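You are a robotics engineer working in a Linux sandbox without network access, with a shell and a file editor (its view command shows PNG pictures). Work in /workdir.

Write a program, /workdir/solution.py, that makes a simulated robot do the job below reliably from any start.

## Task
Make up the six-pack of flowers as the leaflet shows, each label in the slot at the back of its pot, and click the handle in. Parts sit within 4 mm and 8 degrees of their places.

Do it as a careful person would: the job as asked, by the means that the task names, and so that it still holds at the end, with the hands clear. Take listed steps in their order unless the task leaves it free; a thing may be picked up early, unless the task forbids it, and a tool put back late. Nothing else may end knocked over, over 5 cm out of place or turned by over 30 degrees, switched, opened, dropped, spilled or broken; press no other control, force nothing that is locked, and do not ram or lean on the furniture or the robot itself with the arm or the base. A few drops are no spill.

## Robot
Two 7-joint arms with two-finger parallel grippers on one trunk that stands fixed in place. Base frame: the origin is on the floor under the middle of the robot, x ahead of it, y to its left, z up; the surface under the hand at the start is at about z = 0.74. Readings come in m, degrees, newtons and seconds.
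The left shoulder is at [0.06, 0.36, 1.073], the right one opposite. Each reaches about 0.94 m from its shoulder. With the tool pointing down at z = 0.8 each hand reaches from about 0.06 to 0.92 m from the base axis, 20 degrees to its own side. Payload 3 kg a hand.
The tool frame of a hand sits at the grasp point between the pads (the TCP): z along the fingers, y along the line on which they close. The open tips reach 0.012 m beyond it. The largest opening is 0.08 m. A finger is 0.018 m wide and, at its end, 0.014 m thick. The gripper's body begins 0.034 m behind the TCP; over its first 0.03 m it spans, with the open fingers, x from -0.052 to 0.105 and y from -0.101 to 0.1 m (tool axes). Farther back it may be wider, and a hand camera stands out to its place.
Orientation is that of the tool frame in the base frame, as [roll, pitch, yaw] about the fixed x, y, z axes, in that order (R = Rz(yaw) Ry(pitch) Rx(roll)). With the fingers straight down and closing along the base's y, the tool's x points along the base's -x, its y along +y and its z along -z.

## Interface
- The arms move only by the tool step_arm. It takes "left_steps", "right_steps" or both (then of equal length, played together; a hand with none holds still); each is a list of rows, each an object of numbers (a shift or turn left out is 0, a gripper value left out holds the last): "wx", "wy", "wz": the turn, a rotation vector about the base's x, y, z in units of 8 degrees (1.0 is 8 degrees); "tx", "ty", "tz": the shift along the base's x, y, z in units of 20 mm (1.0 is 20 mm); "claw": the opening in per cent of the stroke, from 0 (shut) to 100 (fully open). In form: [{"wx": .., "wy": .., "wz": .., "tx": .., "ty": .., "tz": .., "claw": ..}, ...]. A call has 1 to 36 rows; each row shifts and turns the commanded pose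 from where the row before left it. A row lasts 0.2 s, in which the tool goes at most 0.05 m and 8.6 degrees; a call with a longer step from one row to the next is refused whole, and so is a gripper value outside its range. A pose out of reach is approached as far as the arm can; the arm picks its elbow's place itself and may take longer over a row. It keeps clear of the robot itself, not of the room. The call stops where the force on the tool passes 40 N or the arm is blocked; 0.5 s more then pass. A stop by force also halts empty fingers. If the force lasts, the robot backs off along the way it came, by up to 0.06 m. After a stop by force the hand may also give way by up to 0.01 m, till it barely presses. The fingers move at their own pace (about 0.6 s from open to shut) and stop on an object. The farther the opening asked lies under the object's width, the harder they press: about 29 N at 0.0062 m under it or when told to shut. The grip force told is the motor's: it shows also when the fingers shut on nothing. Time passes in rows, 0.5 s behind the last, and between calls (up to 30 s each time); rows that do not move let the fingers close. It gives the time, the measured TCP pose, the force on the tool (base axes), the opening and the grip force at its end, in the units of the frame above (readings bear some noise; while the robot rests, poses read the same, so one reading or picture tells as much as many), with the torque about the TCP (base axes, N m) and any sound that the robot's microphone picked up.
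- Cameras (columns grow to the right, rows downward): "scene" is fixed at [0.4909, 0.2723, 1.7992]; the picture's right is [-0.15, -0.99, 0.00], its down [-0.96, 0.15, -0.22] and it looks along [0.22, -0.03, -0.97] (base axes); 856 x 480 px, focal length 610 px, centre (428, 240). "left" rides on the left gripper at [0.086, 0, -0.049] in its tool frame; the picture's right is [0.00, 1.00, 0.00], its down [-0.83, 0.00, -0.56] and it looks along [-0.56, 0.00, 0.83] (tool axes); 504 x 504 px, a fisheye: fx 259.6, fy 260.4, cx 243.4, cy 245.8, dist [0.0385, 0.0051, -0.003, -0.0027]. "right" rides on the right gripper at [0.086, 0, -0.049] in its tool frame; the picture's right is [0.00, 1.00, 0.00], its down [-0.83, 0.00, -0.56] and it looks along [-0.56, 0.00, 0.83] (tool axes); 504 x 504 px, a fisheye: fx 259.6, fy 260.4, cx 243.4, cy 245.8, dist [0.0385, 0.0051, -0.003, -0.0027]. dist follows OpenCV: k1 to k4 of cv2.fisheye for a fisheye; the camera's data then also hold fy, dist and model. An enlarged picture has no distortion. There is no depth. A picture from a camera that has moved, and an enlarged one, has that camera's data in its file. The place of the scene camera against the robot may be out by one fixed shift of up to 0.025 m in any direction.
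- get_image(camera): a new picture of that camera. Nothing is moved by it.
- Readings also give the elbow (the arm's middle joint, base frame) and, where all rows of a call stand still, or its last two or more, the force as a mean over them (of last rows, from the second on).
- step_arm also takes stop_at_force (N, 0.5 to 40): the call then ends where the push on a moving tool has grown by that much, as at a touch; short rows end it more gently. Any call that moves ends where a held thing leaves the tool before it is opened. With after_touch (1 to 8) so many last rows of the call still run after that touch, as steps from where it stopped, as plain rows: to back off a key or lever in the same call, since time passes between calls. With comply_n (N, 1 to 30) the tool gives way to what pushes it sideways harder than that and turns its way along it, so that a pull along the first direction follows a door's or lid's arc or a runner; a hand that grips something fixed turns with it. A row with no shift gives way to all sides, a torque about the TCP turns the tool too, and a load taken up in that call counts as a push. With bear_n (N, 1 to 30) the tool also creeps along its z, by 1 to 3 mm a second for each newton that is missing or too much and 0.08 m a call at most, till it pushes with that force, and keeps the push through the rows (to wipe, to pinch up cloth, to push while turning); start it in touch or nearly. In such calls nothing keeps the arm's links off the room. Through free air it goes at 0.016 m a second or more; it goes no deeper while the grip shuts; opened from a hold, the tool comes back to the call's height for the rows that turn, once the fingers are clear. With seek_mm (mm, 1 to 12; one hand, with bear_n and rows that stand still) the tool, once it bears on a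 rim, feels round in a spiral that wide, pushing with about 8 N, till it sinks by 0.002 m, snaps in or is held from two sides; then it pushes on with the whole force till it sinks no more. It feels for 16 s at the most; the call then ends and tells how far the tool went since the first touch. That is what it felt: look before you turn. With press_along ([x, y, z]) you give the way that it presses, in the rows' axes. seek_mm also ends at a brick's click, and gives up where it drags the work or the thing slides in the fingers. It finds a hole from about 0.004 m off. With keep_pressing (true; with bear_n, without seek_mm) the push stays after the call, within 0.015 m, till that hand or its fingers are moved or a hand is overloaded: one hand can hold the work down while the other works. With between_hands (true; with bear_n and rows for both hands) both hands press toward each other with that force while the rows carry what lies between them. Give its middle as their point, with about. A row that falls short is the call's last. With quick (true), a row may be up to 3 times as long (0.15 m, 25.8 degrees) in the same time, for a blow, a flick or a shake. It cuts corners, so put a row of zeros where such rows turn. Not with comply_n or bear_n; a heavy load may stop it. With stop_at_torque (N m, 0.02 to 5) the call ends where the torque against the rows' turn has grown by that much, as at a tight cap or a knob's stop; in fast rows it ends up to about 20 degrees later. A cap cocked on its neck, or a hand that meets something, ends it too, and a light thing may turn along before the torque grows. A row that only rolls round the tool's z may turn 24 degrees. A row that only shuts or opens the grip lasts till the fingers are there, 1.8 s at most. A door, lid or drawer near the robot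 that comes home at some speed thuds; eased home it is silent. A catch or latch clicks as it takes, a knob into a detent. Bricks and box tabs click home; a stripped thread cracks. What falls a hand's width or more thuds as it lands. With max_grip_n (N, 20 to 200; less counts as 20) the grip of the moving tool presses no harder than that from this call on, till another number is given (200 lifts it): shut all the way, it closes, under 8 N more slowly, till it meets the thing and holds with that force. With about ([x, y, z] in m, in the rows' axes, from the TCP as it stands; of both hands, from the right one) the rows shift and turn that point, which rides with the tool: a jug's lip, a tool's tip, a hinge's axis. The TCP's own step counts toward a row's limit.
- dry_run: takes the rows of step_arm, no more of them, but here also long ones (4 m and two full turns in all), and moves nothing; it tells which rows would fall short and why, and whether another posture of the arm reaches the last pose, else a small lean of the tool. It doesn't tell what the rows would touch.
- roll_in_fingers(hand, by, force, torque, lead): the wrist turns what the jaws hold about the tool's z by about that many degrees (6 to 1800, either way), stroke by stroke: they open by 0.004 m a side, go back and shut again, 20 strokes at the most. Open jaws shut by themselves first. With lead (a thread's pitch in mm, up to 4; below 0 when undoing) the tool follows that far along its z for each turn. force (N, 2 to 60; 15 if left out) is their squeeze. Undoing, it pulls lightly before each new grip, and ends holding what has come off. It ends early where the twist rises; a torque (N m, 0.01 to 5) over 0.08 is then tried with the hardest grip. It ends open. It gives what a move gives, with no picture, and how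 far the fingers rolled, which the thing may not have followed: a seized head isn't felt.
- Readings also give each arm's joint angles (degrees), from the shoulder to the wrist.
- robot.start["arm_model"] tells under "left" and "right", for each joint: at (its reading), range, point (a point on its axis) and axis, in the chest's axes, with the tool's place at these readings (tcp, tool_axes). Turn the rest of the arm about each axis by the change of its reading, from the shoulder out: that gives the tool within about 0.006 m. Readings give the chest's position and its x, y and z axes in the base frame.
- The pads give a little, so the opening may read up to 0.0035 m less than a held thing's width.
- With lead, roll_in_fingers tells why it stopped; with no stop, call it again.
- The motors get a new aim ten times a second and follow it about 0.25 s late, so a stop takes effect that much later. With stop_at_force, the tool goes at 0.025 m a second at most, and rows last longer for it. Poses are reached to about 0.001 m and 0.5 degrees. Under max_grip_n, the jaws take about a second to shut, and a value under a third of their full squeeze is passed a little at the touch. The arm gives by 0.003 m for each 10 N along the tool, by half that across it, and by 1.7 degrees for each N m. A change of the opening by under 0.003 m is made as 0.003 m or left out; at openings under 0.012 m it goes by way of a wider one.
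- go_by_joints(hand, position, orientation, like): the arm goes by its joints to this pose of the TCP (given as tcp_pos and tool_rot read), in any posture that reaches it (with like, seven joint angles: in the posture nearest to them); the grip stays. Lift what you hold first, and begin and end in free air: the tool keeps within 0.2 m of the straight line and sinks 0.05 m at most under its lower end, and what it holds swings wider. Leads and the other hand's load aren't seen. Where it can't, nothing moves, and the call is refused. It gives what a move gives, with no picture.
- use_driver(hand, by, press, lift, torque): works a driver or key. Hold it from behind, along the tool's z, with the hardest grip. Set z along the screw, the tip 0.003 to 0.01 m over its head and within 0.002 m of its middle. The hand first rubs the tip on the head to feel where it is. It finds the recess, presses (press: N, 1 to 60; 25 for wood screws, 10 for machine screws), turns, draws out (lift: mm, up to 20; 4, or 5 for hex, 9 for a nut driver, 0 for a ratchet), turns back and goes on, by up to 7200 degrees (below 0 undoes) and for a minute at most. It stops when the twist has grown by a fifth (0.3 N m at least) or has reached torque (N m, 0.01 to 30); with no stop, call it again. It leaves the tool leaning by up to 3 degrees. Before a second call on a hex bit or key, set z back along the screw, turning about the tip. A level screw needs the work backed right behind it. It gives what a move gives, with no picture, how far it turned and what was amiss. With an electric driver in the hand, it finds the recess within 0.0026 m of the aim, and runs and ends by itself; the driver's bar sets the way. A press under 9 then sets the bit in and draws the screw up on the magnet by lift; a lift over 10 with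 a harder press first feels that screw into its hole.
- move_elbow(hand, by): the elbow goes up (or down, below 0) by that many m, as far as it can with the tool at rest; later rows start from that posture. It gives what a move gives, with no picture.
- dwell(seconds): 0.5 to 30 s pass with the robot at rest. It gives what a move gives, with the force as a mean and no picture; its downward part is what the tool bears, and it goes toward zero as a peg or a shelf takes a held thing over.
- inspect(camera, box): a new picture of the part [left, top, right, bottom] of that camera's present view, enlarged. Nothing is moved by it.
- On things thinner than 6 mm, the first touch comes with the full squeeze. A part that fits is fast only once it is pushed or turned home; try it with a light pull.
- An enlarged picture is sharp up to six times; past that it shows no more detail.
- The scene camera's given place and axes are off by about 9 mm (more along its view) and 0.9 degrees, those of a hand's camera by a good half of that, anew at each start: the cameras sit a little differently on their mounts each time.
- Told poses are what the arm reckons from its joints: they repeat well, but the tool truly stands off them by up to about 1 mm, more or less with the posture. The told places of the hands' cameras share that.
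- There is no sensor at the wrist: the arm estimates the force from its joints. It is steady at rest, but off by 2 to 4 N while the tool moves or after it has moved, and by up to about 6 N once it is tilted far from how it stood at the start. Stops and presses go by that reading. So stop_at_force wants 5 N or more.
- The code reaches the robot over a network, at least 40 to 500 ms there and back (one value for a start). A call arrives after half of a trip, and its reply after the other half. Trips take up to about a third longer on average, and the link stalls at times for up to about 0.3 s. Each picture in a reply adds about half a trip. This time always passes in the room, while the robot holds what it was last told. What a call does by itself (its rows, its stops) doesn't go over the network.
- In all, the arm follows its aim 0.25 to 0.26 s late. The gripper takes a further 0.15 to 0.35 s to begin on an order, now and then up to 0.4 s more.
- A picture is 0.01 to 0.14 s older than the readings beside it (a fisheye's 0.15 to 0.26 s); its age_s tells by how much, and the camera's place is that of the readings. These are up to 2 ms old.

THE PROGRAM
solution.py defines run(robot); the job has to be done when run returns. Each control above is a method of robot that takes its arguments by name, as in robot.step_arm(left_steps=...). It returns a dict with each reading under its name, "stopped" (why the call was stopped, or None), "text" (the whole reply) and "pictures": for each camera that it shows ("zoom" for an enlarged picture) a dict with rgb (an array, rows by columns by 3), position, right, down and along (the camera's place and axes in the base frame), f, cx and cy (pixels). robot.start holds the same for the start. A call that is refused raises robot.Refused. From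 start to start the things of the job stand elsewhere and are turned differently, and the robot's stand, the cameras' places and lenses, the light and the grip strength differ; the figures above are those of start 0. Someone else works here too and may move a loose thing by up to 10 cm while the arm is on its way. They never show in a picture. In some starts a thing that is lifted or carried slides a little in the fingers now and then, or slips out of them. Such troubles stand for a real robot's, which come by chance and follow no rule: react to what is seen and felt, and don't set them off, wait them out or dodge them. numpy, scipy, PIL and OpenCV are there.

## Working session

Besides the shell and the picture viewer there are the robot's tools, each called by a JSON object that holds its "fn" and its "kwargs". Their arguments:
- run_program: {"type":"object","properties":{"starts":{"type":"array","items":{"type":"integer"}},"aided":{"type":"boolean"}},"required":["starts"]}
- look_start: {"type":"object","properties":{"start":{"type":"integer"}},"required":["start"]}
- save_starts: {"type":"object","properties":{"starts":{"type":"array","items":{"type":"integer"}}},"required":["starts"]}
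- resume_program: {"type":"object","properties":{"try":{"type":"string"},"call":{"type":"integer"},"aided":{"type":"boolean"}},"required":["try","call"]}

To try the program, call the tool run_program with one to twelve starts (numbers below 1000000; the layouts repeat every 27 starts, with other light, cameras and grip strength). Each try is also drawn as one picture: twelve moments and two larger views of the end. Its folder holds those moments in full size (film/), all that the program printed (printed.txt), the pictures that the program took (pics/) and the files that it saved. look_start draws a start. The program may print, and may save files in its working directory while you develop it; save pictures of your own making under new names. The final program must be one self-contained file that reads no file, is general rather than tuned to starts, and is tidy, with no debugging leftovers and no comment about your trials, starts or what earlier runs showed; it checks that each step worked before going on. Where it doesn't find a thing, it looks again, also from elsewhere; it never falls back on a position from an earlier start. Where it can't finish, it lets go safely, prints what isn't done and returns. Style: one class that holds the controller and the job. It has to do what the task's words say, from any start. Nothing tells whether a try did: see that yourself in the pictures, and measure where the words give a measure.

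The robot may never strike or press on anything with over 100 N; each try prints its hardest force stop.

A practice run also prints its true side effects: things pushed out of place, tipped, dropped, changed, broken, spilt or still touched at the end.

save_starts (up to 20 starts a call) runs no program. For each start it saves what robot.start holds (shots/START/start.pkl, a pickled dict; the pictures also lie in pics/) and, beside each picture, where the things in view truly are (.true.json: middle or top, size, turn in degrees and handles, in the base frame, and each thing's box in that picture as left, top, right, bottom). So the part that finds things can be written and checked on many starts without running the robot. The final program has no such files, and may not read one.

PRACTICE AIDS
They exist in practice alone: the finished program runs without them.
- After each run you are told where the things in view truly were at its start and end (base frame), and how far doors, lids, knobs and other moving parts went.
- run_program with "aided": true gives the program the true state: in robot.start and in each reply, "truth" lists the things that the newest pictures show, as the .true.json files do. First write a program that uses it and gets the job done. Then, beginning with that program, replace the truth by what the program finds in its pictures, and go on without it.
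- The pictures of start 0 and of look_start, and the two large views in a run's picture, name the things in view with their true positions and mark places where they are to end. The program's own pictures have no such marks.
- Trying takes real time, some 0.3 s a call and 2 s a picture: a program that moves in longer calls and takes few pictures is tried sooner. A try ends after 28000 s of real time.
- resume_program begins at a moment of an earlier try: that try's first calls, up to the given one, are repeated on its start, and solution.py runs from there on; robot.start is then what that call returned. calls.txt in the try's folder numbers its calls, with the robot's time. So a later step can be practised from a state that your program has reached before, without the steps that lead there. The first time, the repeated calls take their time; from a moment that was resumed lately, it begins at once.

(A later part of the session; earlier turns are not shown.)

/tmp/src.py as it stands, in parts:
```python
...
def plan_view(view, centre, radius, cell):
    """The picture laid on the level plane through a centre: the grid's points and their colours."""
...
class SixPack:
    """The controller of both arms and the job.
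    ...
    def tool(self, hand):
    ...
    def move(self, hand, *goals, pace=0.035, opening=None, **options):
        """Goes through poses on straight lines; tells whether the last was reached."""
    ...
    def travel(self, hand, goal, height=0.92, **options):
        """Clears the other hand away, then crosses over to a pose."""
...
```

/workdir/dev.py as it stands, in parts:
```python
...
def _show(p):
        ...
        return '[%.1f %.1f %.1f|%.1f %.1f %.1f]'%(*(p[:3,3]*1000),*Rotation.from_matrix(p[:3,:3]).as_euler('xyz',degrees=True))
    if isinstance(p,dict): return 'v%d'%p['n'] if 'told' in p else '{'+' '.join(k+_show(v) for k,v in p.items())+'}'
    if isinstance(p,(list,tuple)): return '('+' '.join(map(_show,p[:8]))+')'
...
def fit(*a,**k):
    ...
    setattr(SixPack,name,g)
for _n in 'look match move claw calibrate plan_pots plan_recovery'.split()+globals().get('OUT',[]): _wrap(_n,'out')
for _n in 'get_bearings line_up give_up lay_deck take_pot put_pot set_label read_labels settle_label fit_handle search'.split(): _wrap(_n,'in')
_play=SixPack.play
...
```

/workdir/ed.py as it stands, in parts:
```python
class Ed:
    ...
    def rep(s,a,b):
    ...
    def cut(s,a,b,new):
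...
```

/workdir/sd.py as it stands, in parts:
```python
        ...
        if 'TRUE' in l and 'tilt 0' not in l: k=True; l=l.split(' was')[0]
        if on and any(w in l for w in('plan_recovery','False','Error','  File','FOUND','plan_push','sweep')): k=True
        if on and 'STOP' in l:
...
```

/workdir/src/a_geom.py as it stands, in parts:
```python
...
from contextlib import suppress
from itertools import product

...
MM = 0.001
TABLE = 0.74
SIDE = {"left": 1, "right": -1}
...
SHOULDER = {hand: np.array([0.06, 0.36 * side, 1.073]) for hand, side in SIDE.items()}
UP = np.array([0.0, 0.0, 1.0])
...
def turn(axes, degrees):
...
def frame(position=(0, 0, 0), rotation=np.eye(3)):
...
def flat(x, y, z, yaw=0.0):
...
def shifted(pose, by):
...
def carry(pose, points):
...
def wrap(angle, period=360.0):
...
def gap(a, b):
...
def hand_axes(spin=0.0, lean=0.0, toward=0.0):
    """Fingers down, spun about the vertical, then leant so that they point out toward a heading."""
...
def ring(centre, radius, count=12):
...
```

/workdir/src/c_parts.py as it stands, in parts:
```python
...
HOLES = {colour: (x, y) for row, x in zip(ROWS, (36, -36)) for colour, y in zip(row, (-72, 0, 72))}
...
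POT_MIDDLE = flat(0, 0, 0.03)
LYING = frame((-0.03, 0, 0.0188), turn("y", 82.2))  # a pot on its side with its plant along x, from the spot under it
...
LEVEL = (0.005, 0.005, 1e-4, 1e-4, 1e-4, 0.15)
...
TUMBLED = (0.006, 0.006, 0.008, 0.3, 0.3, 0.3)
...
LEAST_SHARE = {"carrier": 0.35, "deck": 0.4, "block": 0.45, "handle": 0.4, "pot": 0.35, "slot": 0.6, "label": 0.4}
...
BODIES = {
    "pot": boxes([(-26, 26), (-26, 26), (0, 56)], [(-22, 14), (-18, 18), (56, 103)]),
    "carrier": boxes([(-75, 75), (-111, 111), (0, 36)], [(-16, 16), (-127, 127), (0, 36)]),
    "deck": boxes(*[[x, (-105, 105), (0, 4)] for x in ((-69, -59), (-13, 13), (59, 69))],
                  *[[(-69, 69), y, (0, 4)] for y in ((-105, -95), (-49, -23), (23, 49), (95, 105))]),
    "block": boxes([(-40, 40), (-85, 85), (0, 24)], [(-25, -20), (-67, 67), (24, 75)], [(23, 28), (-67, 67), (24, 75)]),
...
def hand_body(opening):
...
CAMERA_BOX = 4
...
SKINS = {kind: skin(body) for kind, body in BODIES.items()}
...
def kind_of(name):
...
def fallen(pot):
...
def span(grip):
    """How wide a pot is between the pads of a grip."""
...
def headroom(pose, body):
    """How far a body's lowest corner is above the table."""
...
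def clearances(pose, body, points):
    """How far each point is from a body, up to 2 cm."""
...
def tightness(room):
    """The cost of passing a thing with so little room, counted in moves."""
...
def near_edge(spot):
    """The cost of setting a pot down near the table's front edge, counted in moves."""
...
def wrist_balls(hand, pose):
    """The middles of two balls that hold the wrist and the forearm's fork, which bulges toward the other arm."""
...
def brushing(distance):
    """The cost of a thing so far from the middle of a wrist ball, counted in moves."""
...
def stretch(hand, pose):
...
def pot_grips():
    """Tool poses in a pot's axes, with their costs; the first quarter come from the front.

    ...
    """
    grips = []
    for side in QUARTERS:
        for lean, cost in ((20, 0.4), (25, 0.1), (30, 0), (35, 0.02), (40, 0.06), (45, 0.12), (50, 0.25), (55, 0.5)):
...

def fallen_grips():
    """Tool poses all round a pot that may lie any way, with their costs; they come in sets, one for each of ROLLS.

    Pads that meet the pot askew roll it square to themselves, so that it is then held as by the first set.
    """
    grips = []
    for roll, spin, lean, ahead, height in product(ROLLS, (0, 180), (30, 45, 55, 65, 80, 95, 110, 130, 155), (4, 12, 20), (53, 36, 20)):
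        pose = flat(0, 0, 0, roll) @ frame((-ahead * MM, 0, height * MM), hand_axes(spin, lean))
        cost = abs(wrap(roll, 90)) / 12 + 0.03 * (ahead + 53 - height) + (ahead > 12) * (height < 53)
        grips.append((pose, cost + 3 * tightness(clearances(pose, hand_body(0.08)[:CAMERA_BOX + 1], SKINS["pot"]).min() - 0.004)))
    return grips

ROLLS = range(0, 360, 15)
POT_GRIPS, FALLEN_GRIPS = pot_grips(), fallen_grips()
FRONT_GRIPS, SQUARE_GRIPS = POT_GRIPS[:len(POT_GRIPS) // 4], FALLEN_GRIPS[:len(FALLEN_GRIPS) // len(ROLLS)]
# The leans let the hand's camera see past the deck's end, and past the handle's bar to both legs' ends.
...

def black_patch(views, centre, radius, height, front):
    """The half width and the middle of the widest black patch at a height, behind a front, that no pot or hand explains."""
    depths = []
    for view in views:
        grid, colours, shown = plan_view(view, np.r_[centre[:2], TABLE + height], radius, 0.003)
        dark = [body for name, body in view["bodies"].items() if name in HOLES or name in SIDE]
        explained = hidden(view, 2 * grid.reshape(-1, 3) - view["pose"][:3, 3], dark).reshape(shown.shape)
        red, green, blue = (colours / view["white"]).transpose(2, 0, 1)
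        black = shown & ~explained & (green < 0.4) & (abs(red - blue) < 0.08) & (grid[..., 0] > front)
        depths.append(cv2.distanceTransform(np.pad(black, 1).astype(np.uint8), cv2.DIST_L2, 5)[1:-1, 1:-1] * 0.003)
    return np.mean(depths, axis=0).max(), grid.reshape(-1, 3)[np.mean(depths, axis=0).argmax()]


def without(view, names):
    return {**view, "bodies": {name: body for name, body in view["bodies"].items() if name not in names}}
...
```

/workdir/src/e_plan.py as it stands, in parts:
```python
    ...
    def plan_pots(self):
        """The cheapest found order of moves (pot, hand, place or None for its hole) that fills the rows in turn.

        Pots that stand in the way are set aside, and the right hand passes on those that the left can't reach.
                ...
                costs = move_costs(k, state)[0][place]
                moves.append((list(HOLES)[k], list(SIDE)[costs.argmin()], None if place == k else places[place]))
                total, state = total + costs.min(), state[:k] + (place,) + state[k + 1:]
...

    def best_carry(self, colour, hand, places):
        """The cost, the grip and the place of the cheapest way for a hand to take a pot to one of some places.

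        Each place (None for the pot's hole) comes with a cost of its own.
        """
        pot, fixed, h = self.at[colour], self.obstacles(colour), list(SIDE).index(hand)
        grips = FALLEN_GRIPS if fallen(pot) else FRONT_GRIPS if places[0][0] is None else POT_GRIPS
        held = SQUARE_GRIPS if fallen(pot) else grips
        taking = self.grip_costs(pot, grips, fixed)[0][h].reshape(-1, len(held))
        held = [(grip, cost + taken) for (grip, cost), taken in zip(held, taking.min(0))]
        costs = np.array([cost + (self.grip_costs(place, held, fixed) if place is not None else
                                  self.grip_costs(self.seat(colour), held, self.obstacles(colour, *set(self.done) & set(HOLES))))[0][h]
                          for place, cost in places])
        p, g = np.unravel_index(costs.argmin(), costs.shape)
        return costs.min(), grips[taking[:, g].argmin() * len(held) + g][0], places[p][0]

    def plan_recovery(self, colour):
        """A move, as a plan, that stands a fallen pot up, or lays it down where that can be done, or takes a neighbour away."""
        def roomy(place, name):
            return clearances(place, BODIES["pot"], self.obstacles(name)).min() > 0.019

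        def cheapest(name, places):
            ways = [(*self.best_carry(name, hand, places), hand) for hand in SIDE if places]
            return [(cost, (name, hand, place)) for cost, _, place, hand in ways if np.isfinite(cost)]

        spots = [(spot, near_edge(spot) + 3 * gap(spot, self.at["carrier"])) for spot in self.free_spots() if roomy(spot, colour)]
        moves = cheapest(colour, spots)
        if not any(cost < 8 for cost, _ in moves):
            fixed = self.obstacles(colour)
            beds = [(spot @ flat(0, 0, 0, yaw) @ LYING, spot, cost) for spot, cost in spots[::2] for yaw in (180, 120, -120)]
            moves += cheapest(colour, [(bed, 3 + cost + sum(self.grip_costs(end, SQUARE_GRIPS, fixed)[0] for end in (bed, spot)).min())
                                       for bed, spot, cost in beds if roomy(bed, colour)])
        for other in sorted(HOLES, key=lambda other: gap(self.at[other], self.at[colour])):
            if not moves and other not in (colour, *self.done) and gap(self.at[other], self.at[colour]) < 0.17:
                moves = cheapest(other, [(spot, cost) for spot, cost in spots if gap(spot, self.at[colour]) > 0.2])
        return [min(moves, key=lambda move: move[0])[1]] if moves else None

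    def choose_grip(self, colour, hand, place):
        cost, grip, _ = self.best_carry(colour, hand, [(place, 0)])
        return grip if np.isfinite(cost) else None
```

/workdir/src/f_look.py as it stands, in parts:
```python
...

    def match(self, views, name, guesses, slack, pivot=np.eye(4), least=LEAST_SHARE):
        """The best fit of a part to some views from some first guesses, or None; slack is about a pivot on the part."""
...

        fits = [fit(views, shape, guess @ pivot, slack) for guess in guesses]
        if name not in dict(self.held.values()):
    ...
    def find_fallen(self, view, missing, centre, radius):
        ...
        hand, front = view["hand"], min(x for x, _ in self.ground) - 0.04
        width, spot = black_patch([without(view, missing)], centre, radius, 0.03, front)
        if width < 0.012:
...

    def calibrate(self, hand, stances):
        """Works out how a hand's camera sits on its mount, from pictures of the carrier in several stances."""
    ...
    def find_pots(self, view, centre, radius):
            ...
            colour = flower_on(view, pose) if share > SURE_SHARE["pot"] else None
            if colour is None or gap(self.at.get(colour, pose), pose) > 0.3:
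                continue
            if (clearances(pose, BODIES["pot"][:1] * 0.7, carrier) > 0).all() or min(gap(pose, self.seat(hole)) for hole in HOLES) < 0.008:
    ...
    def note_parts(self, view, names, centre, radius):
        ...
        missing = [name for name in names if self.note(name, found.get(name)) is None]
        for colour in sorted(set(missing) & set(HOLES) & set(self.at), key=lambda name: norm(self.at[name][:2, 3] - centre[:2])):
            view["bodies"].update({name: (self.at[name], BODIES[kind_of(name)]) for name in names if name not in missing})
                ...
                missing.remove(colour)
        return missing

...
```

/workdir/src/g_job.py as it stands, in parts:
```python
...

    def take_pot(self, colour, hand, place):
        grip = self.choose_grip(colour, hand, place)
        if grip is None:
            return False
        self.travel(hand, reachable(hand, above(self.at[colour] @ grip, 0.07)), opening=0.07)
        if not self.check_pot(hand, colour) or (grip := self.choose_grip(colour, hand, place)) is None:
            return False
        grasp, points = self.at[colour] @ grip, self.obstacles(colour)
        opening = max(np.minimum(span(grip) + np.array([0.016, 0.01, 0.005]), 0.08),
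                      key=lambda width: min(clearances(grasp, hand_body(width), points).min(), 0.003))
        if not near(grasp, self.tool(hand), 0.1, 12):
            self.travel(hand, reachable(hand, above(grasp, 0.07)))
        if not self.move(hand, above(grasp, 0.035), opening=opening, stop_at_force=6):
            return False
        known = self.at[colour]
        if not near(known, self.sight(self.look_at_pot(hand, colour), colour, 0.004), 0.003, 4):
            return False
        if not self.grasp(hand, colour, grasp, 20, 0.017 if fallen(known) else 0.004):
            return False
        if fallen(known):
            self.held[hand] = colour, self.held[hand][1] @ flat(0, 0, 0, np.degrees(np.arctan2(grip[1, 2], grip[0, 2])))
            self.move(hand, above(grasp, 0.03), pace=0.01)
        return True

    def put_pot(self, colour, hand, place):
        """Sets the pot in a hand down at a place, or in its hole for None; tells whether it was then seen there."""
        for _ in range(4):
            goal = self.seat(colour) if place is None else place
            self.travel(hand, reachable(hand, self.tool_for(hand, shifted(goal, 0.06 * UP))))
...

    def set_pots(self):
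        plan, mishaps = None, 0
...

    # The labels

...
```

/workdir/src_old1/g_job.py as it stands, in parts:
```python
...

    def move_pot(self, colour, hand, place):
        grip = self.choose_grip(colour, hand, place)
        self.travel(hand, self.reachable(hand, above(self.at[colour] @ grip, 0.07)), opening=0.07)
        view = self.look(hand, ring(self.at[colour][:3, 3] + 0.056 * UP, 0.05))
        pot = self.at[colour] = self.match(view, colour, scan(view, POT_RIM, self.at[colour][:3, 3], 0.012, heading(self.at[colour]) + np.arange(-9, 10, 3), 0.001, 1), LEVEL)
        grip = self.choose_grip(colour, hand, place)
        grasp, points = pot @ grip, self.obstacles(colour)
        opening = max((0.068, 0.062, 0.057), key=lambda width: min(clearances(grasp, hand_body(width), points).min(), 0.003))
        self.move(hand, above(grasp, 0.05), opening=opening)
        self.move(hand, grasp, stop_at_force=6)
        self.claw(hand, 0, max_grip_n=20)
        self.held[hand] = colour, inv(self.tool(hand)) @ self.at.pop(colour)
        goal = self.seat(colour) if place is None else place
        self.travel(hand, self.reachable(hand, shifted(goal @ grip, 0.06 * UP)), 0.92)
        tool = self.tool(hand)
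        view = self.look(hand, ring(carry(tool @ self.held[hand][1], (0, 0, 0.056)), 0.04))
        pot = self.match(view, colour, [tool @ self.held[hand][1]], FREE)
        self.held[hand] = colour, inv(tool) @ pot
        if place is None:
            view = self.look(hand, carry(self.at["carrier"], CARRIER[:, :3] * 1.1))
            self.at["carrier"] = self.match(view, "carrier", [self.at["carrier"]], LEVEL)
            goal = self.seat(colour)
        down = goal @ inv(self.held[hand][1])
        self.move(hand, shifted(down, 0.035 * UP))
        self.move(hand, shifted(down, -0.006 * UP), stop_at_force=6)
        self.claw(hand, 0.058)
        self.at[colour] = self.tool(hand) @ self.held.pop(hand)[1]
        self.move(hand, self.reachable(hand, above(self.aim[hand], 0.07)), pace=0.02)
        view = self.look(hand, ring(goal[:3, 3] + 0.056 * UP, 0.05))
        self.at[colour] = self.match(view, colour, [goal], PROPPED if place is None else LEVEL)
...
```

```bash
cd /workdir && cat > /tmp/e3.py <<'E'
from ed import Ed
c=Ed('src/c_parts.py')
c.cut('def black_patch','def without','''def black_patch(views, centre, radius, height, front):
    """How black, and where, the blackest pot-sized patch is that no pot or hand explains, at a height and behind a front."""
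    shares = 0
    for view in views:
        grid, colours, shown = plan_view(view, np.r_[centre[:2], TABLE + height], radius, 0.003)
        dark = [body for name, body in view["bodies"].items() if name in HOLES or name in SIDE]
        explained = hidden(view, 2 * grid.reshape(-1, 3) - view["pose"][:3, 3], dark).reshape(shown.shape)
        red, green, blue = (colours / view["white"]).transpose(2, 0, 1)
        black = shown & ~explained & (green < 0.42) & (abs(red - blue) < 0.08) & (abs(green - blue) < 0.07) & (grid[..., 0] > front)
        shares = shares + cv2.GaussianBlur(black / len(views), (0, 0), 5, borderType=cv2.BORDER_CONSTANT)
    return shares.max(), grid.reshape(-1, 3)[shares.argmax()]


''')
c.rep('def fallen_grips():','def rough_grips():')
c.rep('''    Pads that meet the pot askew roll it square to themselves, so that it is then held as by the first set.
''','''    Pads that meet the pot askew roll it about square to themselves, so that it is then held as by the first set.
''')
c.rep('(4, 12, 20), (53, 36, 20)','(4, 12, 20, 26), (53, 36, 20)')
c.rep('''        cost = abs(wrap(roll, 90)) / 12 + 0.03 * (ahead + 53 - height) + (ahead > 12) * (height < 53)
        grips.append((pose, cost + 3 * tightness(clearances(pose, hand_body(0.08)[:CAMERA_BOX + 1], SKINS["pot"]).min() - 0.004)))
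''','''        cost = abs(wrap(roll, 90)) / 12 + 0.03 * (ahead + 53 - height) + 2 ** ((ahead - 17 - height / 6) / 3)
        grips.append((pose, cost + 3 * tightness(clearances(pose, palm, SKINS["pot"]).min() - 0.004) if cost < 6 else np.inf))
''')
c.rep('''    grips = []
    for roll, spin''','''    grips, palm = [], hand_body(0.08)[:CAMERA_BOX + 1]
    for roll, spin''')
c.rep('POT_GRIPS, FALLEN_GRIPS = pot_grips(), fallen_grips()','POT_GRIPS, ROUGH_GRIPS = pot_grips(), rough_grips()')
c.rep('FALLEN_GRIPS[:len(FALLEN_GRIPS) // len(ROLLS)]','ROUGH_GRIPS[:len(ROUGH_GRIPS) // len(ROLLS)]')
Ed('src/a_geom.py').rep('from itertools','from functools import partial\nfrom itertools')

f=Ed('src/f_look.py')
f.rep('pivot=np.eye(4), least=LEAST_SHARE):','pivot=np.eye(4), least=LEAST_SHARE, reaches=(8, 5, 3, 2)):')
f.rep('fit(views, shape, guess @ pivot, slack) for guess','fit(views, shape, guess @ pivot, slack, reaches) for guess')
f.cut('        width, spot = black_patch','    def calibrate','''        blackness, spot = black_patch([without(view, missing)], centre, radius, 0.03, front)
        if blackness < 0.62:
            return None
        views = [without(self.view_from(hand, spot, 0.11, 0.28, spin * SIDE[hand], lean, 1.0), missing)
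                 for spin, lean in ((0, 0), (-90, 0), (180, 30))]
        patches = [black_patch(views, spot, 0.07, height, front) for height in np.arange(0.025, 0.1, 0.005)]
        middle, reaches = max(patches, key=lambda patch: patch[0])[1], (14, 10, 7, 5, 3, 2)
        guesses = [flat(*patches[0][1][:2], TABLE, yaw) @ LYING for yaw in range(0, 360, 15)]
        pot = self.match(views, "any pot", guesses, LEVEL, inv(LYING), {"pot": 0.72}, reaches)
        if pot is None:
            guesses = [frame(middle + 0.012 * (k % 3 - 1) * UP, axes) @ inv(POT_MIDDLE)
                       for k, axes in enumerate(Rotation.random(450, 0).as_matrix())]
            pot = self.match(views, "any pot", guesses, TUMBLED, POT_MIDDLE, {"pot": 0.58}, reaches)
        return pot

''')
f.rep('''            if colour is None or gap(self.at.get(colour, pose), pose) > 0.3:
''','''            if colour is None or (gap(self.at.get(colour, pose), pose) > 0.3 and share < 0.6):
''')
f.cut('        for colour in sorted(set(missing)','        return missing','''        while lost := set(missing) & set(HOLES) & set(self.at):
            view["bodies"].update({name: (self.at[name], BODIES[kind_of(name)]) for name in names if name not in missing})
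            if (pot := self.find_fallen(view, missing, centre, radius)) is None:
                break
            colour = min(lost, key=lambda name: gap(self.at[name], pot))
            self.note(colour, pot)
            missing.remove(colour)
''')

e=Ed('src/e_plan.py')
e.rep('''        """The cheapest found order of moves (pot, hand, place or None for its hole) that fills the rows in turn.
''','''        """The cheapest found order of moves that fills the rows in turn, or None.
''')
e.rep('''moves.append((list(HOLES)[k], list(SIDE)[costs.argmin()], None if place == k else places[place]))''',
      '''moves.append(partial(self.move_pot, list(HOLES)[k], list(SIDE)[costs.argmin()], None if place == k else places[place]))''')
e.cut('    def best_carry',None,'''    def best_carry(self, colour, hand, places):
        """The cheapest way for a hand to take a pot to one of some places (None for its hole), each with a cost of its own.

        Returns the cost, the place, the grip as it is taken and the grip as it then holds the pot.
        """
        pot, fixed, h = self.at[colour], self.obstacles(colour), list(SIDE).index(hand)
        choices = [(FRONT_GRIPS,) * 2] if places[0][0] is None else [(POT_GRIPS,) * 2, (ROUGH_GRIPS, SQUARE_GRIPS)]
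        for grips, holds in choices[-1:] if fallen(pot) else choices:
            taking = self.grip_costs(pot, grips, fixed)[0][h].reshape(-1, len(holds))
            holds = [(grip, cost + taken) for (grip, cost), taken in zip(holds, taking.min(0))]
            costs = np.array([cost + (self.grip_costs(place, holds, fixed) if place is not None else
                                      self.grip_costs(self.seat(colour), holds, self.obstacles(colour, *set(self.done) - {"deck"})))[0][h]
                              for place, cost in places])
            if np.isfinite(costs.min()):
                p, g = np.unravel_index(costs.argmin(), costs.shape)
                return costs.min(), places[p][0], grips[taking[:, g].argmin() * len(holds) + g][0], holds[g][0]
        return np.inf, None, None, None

    def roomy(self, colour, place):
        return clearances(place, BODIES["pot"], self.obstacles(colour)).min() > 0.019

    def spare_spots(self, colour):
        return [(spot, near_edge(spot) + 3 * gap(spot, self.at["carrier"])) for spot in self.free_spots() if self.roomy(colour, spot)]

    def carries(self, colour, places):
        """The ways, each a cost and a step, in which the hands can take a pot to one of some places."""
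        ways = [(hand, *self.best_carry(colour, hand, places)) for hand in SIDE if places]
        return [(cost, partial(self.move_pot, colour, hand, place)) for hand, cost, place, _, _ in ways if np.isfinite(cost)]

    def pushes(self, colour):
        """The ways, each a cost and a step, in which shut fingertips can push a fallen pot to where it can be taken."""
        pot, fixed, shut, ways = self.at[colour], self.obstacles(colour), hand_body(0), []
        own, middle = carry(pot, SKINS["pot"]), (pot @ POT_MIDDLE)[:3, 3]
        for way in ring((0, 0, 0), 1, 16):
            end = flat(*(middle + 0.06 * way)[:2], TABLE, np.degrees(np.arctan2(pot[1, 2], pot[0, 2]))) @ LYING
            if way @ pot[:3, 2] < -0.5 or cdist([end[:2, 3]], self.ground).min() > 0.05 or min(
                    clearances(shifted(pot, far * way), BODIES["pot"][:1], fixed).min() for far in (0.03, 0.06)) < 0.002:
                continue
            later = min(self.grip_costs(end, ROUGH_GRIPS, fixed)[0].min(), 20) + near_edge(end)
            for hand, spin, lean, (along, lift) in product(SIDE, range(0, 360, 30), (0, 20, 40), ((30, 10), (30, 20), (50, 22), (50, 30))):
                aim = carry(pot, (0, 0, along * MM)) + lift * MM * UP
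                touch = frame(aim, hand_axes(spin, lean, np.degrees(np.arctan2(*(aim - SHOULDER[hand])[1::-1]))))
                starts = (shifted(touch, -back * way) for back in np.arange(0.035, 0.07, 0.005))
                start = next((pose for pose in starts if clearances(pose, shut, own).min() > 0.004), None)
                if start is not None:
                    path = [start, touch, shifted(touch, 0.025 * way)]
                    if all(stretch(hand, pose) < 0.995 for pose in path):
                        room = min(min(clearances(pose, shut, fixed).min(), headroom(pose, shut)) for pose in path)
                        wrist = min(cdist(wrist_balls(hand, pose), fixed).min() for pose in path)
                        cost = later + 2 * tightness(room - 0.002) + brushing(wrist) + (lift + lean) / 30
                        ways.append((cost, partial(self.push_pot, hand, start, path[-1])))
        return [way for way in ways if np.isfinite(way[0])]

    def plan_recovery(self, colour):
        """A step, as a plan, that stands a fallen pot up, or lays or pushes it to a better place, or takes a neighbour away."""
        spots, fixed = self.spare_spots(colour), self.obstacles(colour)
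        ways = self.carries(colour, spots)
        if not any(cost < 8 for cost, _ in ways):
            beds = [(spot @ flat(0, 0, 0, yaw) @ LYING, spot, cost) for spot, cost in spots[::2] for yaw in (180, 120, -120)]
            ways += self.carries(colour, [(bed, 3 + cost + sum(self.grip_costs(end, SQUARE_GRIPS, fixed)[0] for end in (bed, spot)).min())
                                          for bed, spot, cost in beds if self.roomy(colour, bed)])
        if not any(cost < 14 for cost, _ in ways):
            ways += [(cost + 10, step) for cost, step in self.pushes(colour)]
            far = [(spot, 18 + cost) for spot, cost in spots if gap(spot, self.at[colour]) > 0.2]
            for other in set(HOLES) - {colour, *self.done}:
                if (distance := gap(self.at[other], self.at[colour])) < 0.17:
                    ways += [(cost + 40 * distance, step) for cost, step in self.carries(other, far)]
        return [min(ways, key=lambda way: way[0])[1]] if ways else None

    def plan_loosening(self, loose):
        """A step, as a plan, that sets aside one of the pots that are too hemmed in for a square grip."""
        ways = [way for colour in loose if self.grip_costs(self.at[colour], FRONT_GRIPS, self.obstacles(colour))[0].min() > 4
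                for way in self.carries(colour, [(spot, cost) for spot, cost in self.spare_spots(colour)
                                                 if min(gap(spot, self.at[other]) for other in HOLES) > 0.11])]
        return [min(ways, key=lambda way: way[0])[1]] if ways else None
''')

g=Ed('src/g_job.py')
g.cut('    def take_pot','    def put_pot','''    def take_pot(self, colour, hand, place):
        _, _, grip, _ = self.best_carry(colour, hand, [(place, 0)])
        if grip is None:
            return False
        self.travel(hand, reachable(hand, above(self.at[colour] @ grip, 0.07)), opening=0.07)
        if not self.check_pot(hand, colour):
            return False
        _, _, grip, hold = self.best_carry(colour, hand, [(place, 0)])
        if grip is None:
            return False
        grasp, points = self.at[colour] @ grip, self.obstacles(colour)
        opening = max(np.minimum(span(grip) + np.array([0.016, 0.01, 0.005]), 0.08),
                      key=lambda width: min(clearances(grasp, hand_body(width), points).min(), 0.003))
        if not near(grasp, self.tool(hand), 0.1, 12):
            self.travel(hand, reachable(hand, above(grasp, 0.07)))
        if not self.move(hand, above(grasp, 0.035), opening=opening, stop_at_force=6):
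            return False
        known = self.at[colour]
        if not near(known, self.sight(self.look_at_pot(hand, colour), colour, 0.004), 0.003, 4):
            return False
        if not self.grasp(hand, colour, grasp, 20, 0.004 if place is None else 0.017):
            return False
        self.held[hand] = colour, self.held[hand][1] @ grip @ inv(hold)
        if fallen(known):
            self.move(hand, above(grasp, 0.03), pace=0.01)
        return True

''')
g.cut('    def set_pots','    # The labels','''    def move_pot(self, colour, hand, place):
        return self.take_pot(colour, hand, place) and self.put_pot(colour, hand, place)

    def push_pot(self, hand, start, end):
        """Pushes a fallen pot along with shut fingertips; returns False, as the pot then has to be found anew."""
        self.travel(hand, reachable(hand, above(start, 0.07)), opening=0)
        if self.move(hand, start, stop_at_force=6):
            self.move(hand, end, stop_at_force=8)
        self.move(hand, reachable(hand, above(self.tool(hand), 0.07)), pace=0.02, opening=0.07)
        return False

    def set_pots(self):
        plan, dead_ends = None, 0
        for _ in range(60):
            loose = [colour for colour in HOLES if colour not in self.done]
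            lying = [colour for colour in loose if fallen(self.at[colour])]
            if not loose:
                return
            if not plan:
                plan = next(filter(None, map(self.plan_recovery, lying)), None) if lying else self.plan_pots() or self.plan_loosening(loose)
            dead_ends += not plan
            if dead_ends > 2:
                break
            if not plan or not self.attempt(plan.pop(0)):
                plan = None
                self.search(loose, np.mean([self.at[colour][:2, 3] for colour in loose], axis=0))
        raise RuntimeError("no way was found to set the remaining pots")

''')
d=Ed('dev.py')
d.rep("    if isinstance(p,dict):","    if isinstance(p,functools.partial): return _show(p.args)\n    if isinstance(p,dict):")
d.rep("plan_pots plan_recovery","plan_pots plan_recovery plan_loosening find_fallen").rep("take_pot put_pot","take_pot push_pot put_pot")
E
python3 /tmp/e3.py && sed -i "s/'FOUND'/'find_fallen -> ['/; s/'plan_push','sweep'/'plan_loos','push_pot'/" sd.py && cat > t23.py <<'E'
from tools import *
for r,name,P in (('032:70','orange',frame((.7909,.1544,.795),turn('xyz',(127.1,-47.3,-14.1)))),('032:73','yellow',None),('032:79','red',None),('034:3','yellow',None),('034:0','pink','x'),('034:2',None,None)):
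    D=pickle.load(open(rundir(r)+'/dev.pkl','rb')); s=SixPack.__new__(SixPack); s.__dict__.update(D['state'])
    if isinstance(P,str):
        W=[without(v,[name]) for v in views(r)[130:133]]; P=s.match(W,'any pot',[frame((.632,.197,.78),a)@inv(POT_MIDDLE) for a in Rotation.random(100,0).as_matrix()],TUMBLED,POT_MIDDLE,reaches=(14,10,7,5,3,2))
    if P is not None: s.at[name]=P
    if r=='034:3': s.at=[v for v in D['views'] if v['call']>70][0]['at']
    t=time.time(); plan=s.plan_recovery(name) if name else s.plan_loosening(list(HOLES)); print(r,name and show(s.at[name]),round(time.time()-t))
    if plan:
        a=plan[0].args; print('  ',plan[0].func.__name__,*[show(x) if isinstance(x,np.ndarray) else x for x in a])
        if plan[0].func.__name__=='move_pot': n,h,p=a; c,_,g,_=s.best_carry(n,h,[(p,0)]); print('  ',round(c,1),'grip',show(g),'grasp',show(s.at[n]@g))
E
python3 t23.py
```

```text
032:70 [790.9 154.4 795.0 | 127.1 -47.3 -14.1] 5
   push_pot left [770.9 78.5 804.5 | 180.0 0.0 -30.0] [820.4 128.0 804.5 | 180.0 0.0 -30.0]
032:73 [745.5 -8.9 758.8 | 0.0 82.2 -118.4] 2
   move_pot yellow left [604.7 334.9 758.8 | 0.0 82.2 -122.4]
   3.4 grip [-12.0 0.0 20.0 | 0.0 85.0 0.0] grasp [736.9 -24.9 773.4 | 180.0 12.8 61.6]
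032:79 [885.8 -96.4 758.8 | -0.0 82.2 69.2] 4
   move_pot white right [637.3 208.5 740.0 | 0.0 0.0 -6.7]
   0.0 grip [-14.9 0.0 55.0 | 180.0 -30.0 -0.0] grasp [822.8 -177.9 795.0 | -180.0 -30.0 24.5]
034:3 [811.8 76.1 759.0 | 47.2 -74.7 117.4] 4
   move_pot purple left [775.5 407.3 740.0 | 0.0 0.0 0.0]
   1.3 grip [-23.0 0.0 59.0 | 180.0 -25.0 -0.0] grasp [722.8 21.9 799.0 | 180.0 -25.0 4.4]
034:0 [651.8 181.9 791.0 | -153.6 62.4 -6.1] 1
   move_pot pink right [634.6 268.5 740.0 | 0.0 0.0 -4.1]
   3.4 grip [-20.0 0.0 53.0 | 180.0 45.0 180.0] grasp [603.2 210.8 786.7 | -148.2 -66.9 -59.6]
034:2 None 1
   move_pot purple right [793.7 -277.7 740.0 | 0.0 0.0 -19.4]
   9.8 grip [-22.5 13.0 53.0 | 180.0 -30.0 -30.0] grasp [737.7 12.1 793.0 | 180.0 -30.0 -14.1]
```

```bash
cd /workdir && wc -l src/*.py && cat src/a_geom.py src/b_see.py
```

```text
   72 src/a_geom.py
  154 src/b_see.py
  382 src/c_parts.py
  124 src/d_arm.py
  166 src/e_plan.py
  206 src/f_look.py
  380 src/g_job.py
 1484 total
"""Makes up the six-pack of flowers: deck, pots, labels and handle, in the leaflet's order."""
from contextlib import suppress
from functools import partial
from itertools import product

import cv2
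import numpy as np
from numpy.linalg import inv, norm
from scipy.optimize import least_squares
from scipy.spatial.distance import cdist
from scipy.spatial.transform import Rotation

MM = 0.001
TABLE = 0.74
SIDE = {"left": 1, "right": -1}
OTHER = {"left": "right", "right": "left"}
SHOULDER = {hand: np.array([0.06, 0.36 * side, 1.073]) for hand, side in SIDE.items()}
UP = np.array([0.0, 0.0, 1.0])
DOWN = np.diag([-1.0, 1.0, -1.0])


def turn(axes, degrees):
    return Rotation.from_euler(axes, degrees, degrees=True).as_matrix()


def frame(position=(0, 0, 0), rotation=np.eye(3)):
    pose = np.eye(4)
    pose[:3, :3], pose[:3, 3] = rotation, position
    return pose


def flat(x, y, z, yaw=0.0):
    return frame((x, y, z), turn("z", yaw))


def nudge(six):
    return frame(six[:3], Rotation.from_rotvec(six[3:]).as_matrix())


def shifted(pose, by):
    return frame(by) @ pose


def carry(pose, points):
    return np.asarray(points, float) @ pose[:3, :3].T + pose[:3, 3]


def heading(pose):
    return np.degrees(np.arctan2(pose[1, 0], pose[0, 0]))


def wrap(angle, period=360.0):
    return (angle + period / 2) % period - period / 2


def rotvec(rotation):
    return Rotation.from_matrix(rotation).as_rotvec(degrees=True)


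def gap(a, b):
    return norm(a[:3, 3] - b[:3, 3])


def hand_axes(spin=0.0, lean=0.0, toward=0.0):
    """Fingers down, spun about the vertical, then leant so that they point out toward a heading."""
    return turn("z", toward) @ turn("y", -lean) @ turn("z", spin - toward) @ DOWN


def ring(centre, radius, count=12):
    angles = np.linspace(0, 2 * np.pi, count, endpoint=False)
    return np.asarray(centre) + radius * np.c_[np.cos(angles), np.sin(angles), 0 * angles]


# An edge is a row: its place, the way along it, the way across it into the outline,
# and how the colour changes on that way (zeros: either way).
ANY, DARKER, LIGHTER = np.zeros(3), -np.ones(3) / 3, np.ones(3) / 3
GREENER, GREYER = np.array([-0.7, 0.7, 0.0]), np.array([-0.8, 0.0, 0.5])


def oblong(half_x, half_y, x=0.0, y=0.0):
    return [(x - half_x, y - half_y), (x + half_x, y - half_y), (x + half_x, y + half_y), (x - half_x, y + half_y)]


def outline(corners, z, tint, step=6.0, trim=0.1, closed=True):
    """Edges along a level outline, given anticlockwise in millimetres."""
    corners, rows = np.array(corners, float), []
    for a, b in list(zip(corners, np.roll(corners, -1, 0)))[:None if closed else -1]:
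        dx, dy = (b - a) / norm(b - a)
        for share in np.linspace(trim, 1 - trim, max(2, round(norm(b - a) / step))):
            rows.append([*(a + share * (b - a)) * MM, z * MM, dx, dy, 0, -dy, dx, 0, *tint])
    return np.array(rows)


def placed(pose, edges):
    return np.c_[carry(pose, edges[:, :3]), edges[:, 3:6] @ pose[:3, :3].T, edges[:, 6:9] @ pose[:3, :3].T, edges[:, 9:]]


def project(view, points):
    local = carry(inv(view["pose"]), points)
    return local[..., :2] / np.maximum(local[..., 2:], 1e-3) * view["f"] + view["centre"]


def sample(image, pixels):
    pixels = np.clip(pixels, -9, 9999).astype(np.float32)
    return cv2.remap(image, pixels[..., 0], pixels[..., 1], cv2.INTER_LINEAR, borderMode=cv2.BORDER_REPLICATE)


def inside(view, pixels):
    return ((pixels > 2) & (pixels < np.array(view["image"].shape[1::-1]) - 3)).all(-1)


def contrast(change, tint):
    """How far a change of colour is of the expected kind."""
    return np.where(tint.any(-1), (change * tint).sum(-1), norm(change, axis=-1) / 3 ** 0.5)


def trace(view, edges, reach):
    """For each edge the nearest clear step in the picture: its pixel, the way across it and its weight."""
    at = project(view, edges[:, :3])
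    along = project(view, edges[:, :3] + 1e-4 * edges[:, 3:6]) - at
    along /= norm(along, axis=1, keepdims=True) + 1e-12
    across = np.c_[-along[:, 1], along[:, 0]]
    across *= np.sign(((project(view, edges[:, :3] + 1e-4 * edges[:, 6:9]) - at) * across).sum(1, keepdims=True))
    steps = np.arange(-reach - 1, reach + 1.01, 0.5)
    line = at[:, None] + steps[None, :, None] * across[:, None]
    profile = sum(sample(view["image"], line + k * along[:, None]) for k in (-1.5, 0, 1.5)) / 3
    strength = contrast(profile[:, 2:] - profile[:, :-2], edges[:, None, 9:])
    before, middle, after, steps = strength[:, :-2], strength[:, 1:-1], strength[:, 2:], steps[2:-2]
    peaks = middle * (middle >= after) * (middle > before)
    pick = np.arange(len(edges)), np.argmax(peaks * np.exp(-0.5 * (steps / reach) ** 2), axis=1)
    bend = np.minimum(before[pick] - 2 * middle[pick] + after[pick], -1e-6)
    offset = steps[pick[1]] + 0.5 * np.clip(0.5 * (before[pick] - after[pick]) / bend, -1, 1)
    return at + offset[:, None] * across, across, np.clip((peaks[pick] - 1.5) / 4, 0, 1) * inside(view, at)


def fit(views, shape, pose, slack, reaches=(8, 5, 3, 2)):
    """Draws a shape onto its edges in the pictures; returns its pose and the share of its edges that were met.

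    The shape gives the edges that a view shows of it at a pose; slack is the freedom along and about its axes.
    """
    slack, change = np.asarray(slack, float), np.zeros(6)
    for reach in reaches:
        traced = []
        for view in views:
            edges = shape(view, pose @ nudge(change * slack))
            if len(edges):
                traced.append((view, edges[:, :3], *trace(view, placed(pose @ nudge(change * slack), edges), reach)))
        if not traced:
            return pose, 0.0
        weight = np.concatenate([item[4] for item in traced])

        def misses(change):
            moved = pose @ nudge(change * slack)
            return np.concatenate([((project(view, carry(moved, points)) - found) * across).sum(1)
                                   for view, points, found, across, _ in traced])

        miss = misses(change)
        slope = np.column_stack([(misses(change + 1e-3 * unit) - miss) / 1e-3 for unit in np.eye(6)])
        step = np.zeros(6)
        for width in (reach, reach / 2, reach / 4, reach / 4):
            trust = weight / (1 + ((miss + slope @ step) / width) ** 2) ** 2
            step = -np.linalg.solve(slope.T * trust @ slope + np.eye(6), slope.T * trust @ miss + change)
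        change = change + step
    return pose @ nudge(change * slack), float(np.mean((abs(misses(change)) < 1.0) * np.minimum(2 * weight, 1)))


def plan_view(view, centre, radius, cell):
    """The picture laid on the level plane through a centre: the grid's points and their colours."""
    steps = np.arange(-radius, radius, cell)
    grid = centre + np.stack([*np.meshgrid(steps, steps, indexing="ij"), np.zeros((len(steps),) * 2)], axis=-1)
    pixels = project(view, grid)
    blur = max(0.4 * norm(pixels[len(steps) // 2, len(steps) // 2] - pixels[len(steps) // 2, len(steps) // 2 + 1]), 0.1)
    return grid, sample(cv2.GaussianBlur(view["image"], (0, 0), blur), pixels), inside(view, pixels)


def scan(view, edges, centre, radius, yaws, cell=0.002, keep=3):
    """The likeliest poses of a level outline whose origin lies within a radius of a centre, at its height."""
    height = edges[0, 2]
    margin = int(norm(edges[:, :2], axis=1).max() / cell) + 2
    grid, colours, shown = plan_view(view, centre + height * UP, radius + margin * cell, cell)
    slope_x, slope_y = np.gradient(np.log(colours + 10), axis=(0, 1))
    size = len(grid) - 2 * margin
    kinds, kind_of = np.unique(edges[:, 6:].round(2) + 0.0, axis=0, return_inverse=True)
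    scores = np.zeros((len(yaws), size, size), np.float32)
    for score, yaw in zip(scores, yaws):
        offsets = np.round(edges[:, :3] @ turn("z", yaw).T / cell).astype(int) + margin
        for index, kind in enumerate(kinds):
            x, y, _ = turn("z", yaw) @ kind[:3]
            response = contrast(x * slope_x + y * slope_y, kind[3:]) - 1.5 * contrast(y * slope_x - x * slope_y, ANY)
            response = cv2.dilate((np.clip(response / 0.06, 0, 1) * shown).astype(np.float32), np.ones((3, 3)))
            for i, j, _ in offsets[kind_of.ravel() == index]:
                score += response[i:i + size, j:j + size]
    scores = np.array([cv2.GaussianBlur(score, (0, 0), 1.0) for score in scores])
    poses, near = [], round(0.012 / cell)
    for _ in range(keep):
        k, i, j = np.unravel_index(scores.argmax(), scores.shape)
        poses.append(flat(*grid[i + margin, j + margin] - height * UP, yaws[k]))
        scores[:, max(i - near, 0):i + near, max(j - near, 0):j + near] = 0
    return poses


def silhouette(view, pose, corners, tint, step=0.004):
    """Edges along the outline that a convex body shows in a view."""
    hull = corners[cv2.convexHull(project(view, carry(pose, corners)).astype(np.float32), returnPoints=False)[:, 0]]
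    rows = []
    for a, b in zip(hull, np.roll(hull, -1, 0)):
        count = int(norm(b - a) / step)
        for share in (np.arange(count) + 0.5) / max(count, 1):
            point = a + share * (b - a)
            rows.append([*point, *(b - a) / norm(b - a), *(corners.mean(0) - point) * 20, *tint])
    return np.reshape(rows, (-1, 12))


def table_white(image):
    """The table's colour in a picture that shows mostly table."""
    colours = image[::4, ::4].reshape(-1, 3)
    low, high = np.percentile(colours.sum(1), (45, 90))
    colours = colours[(colours.sum(1) >= low) & (colours.sum(1) <= high)]
    warmth = colours[:, 0] / colours[:, 2]
    return np.median(colours[abs(warmth / np.median(warmth) - 1) < 0.1], axis=0)


def tints(view, points):
    """The colours at some points, with the table taken for white."""
    return sample(view["image"], project(view, points)[None])[0] / view["white"]
```

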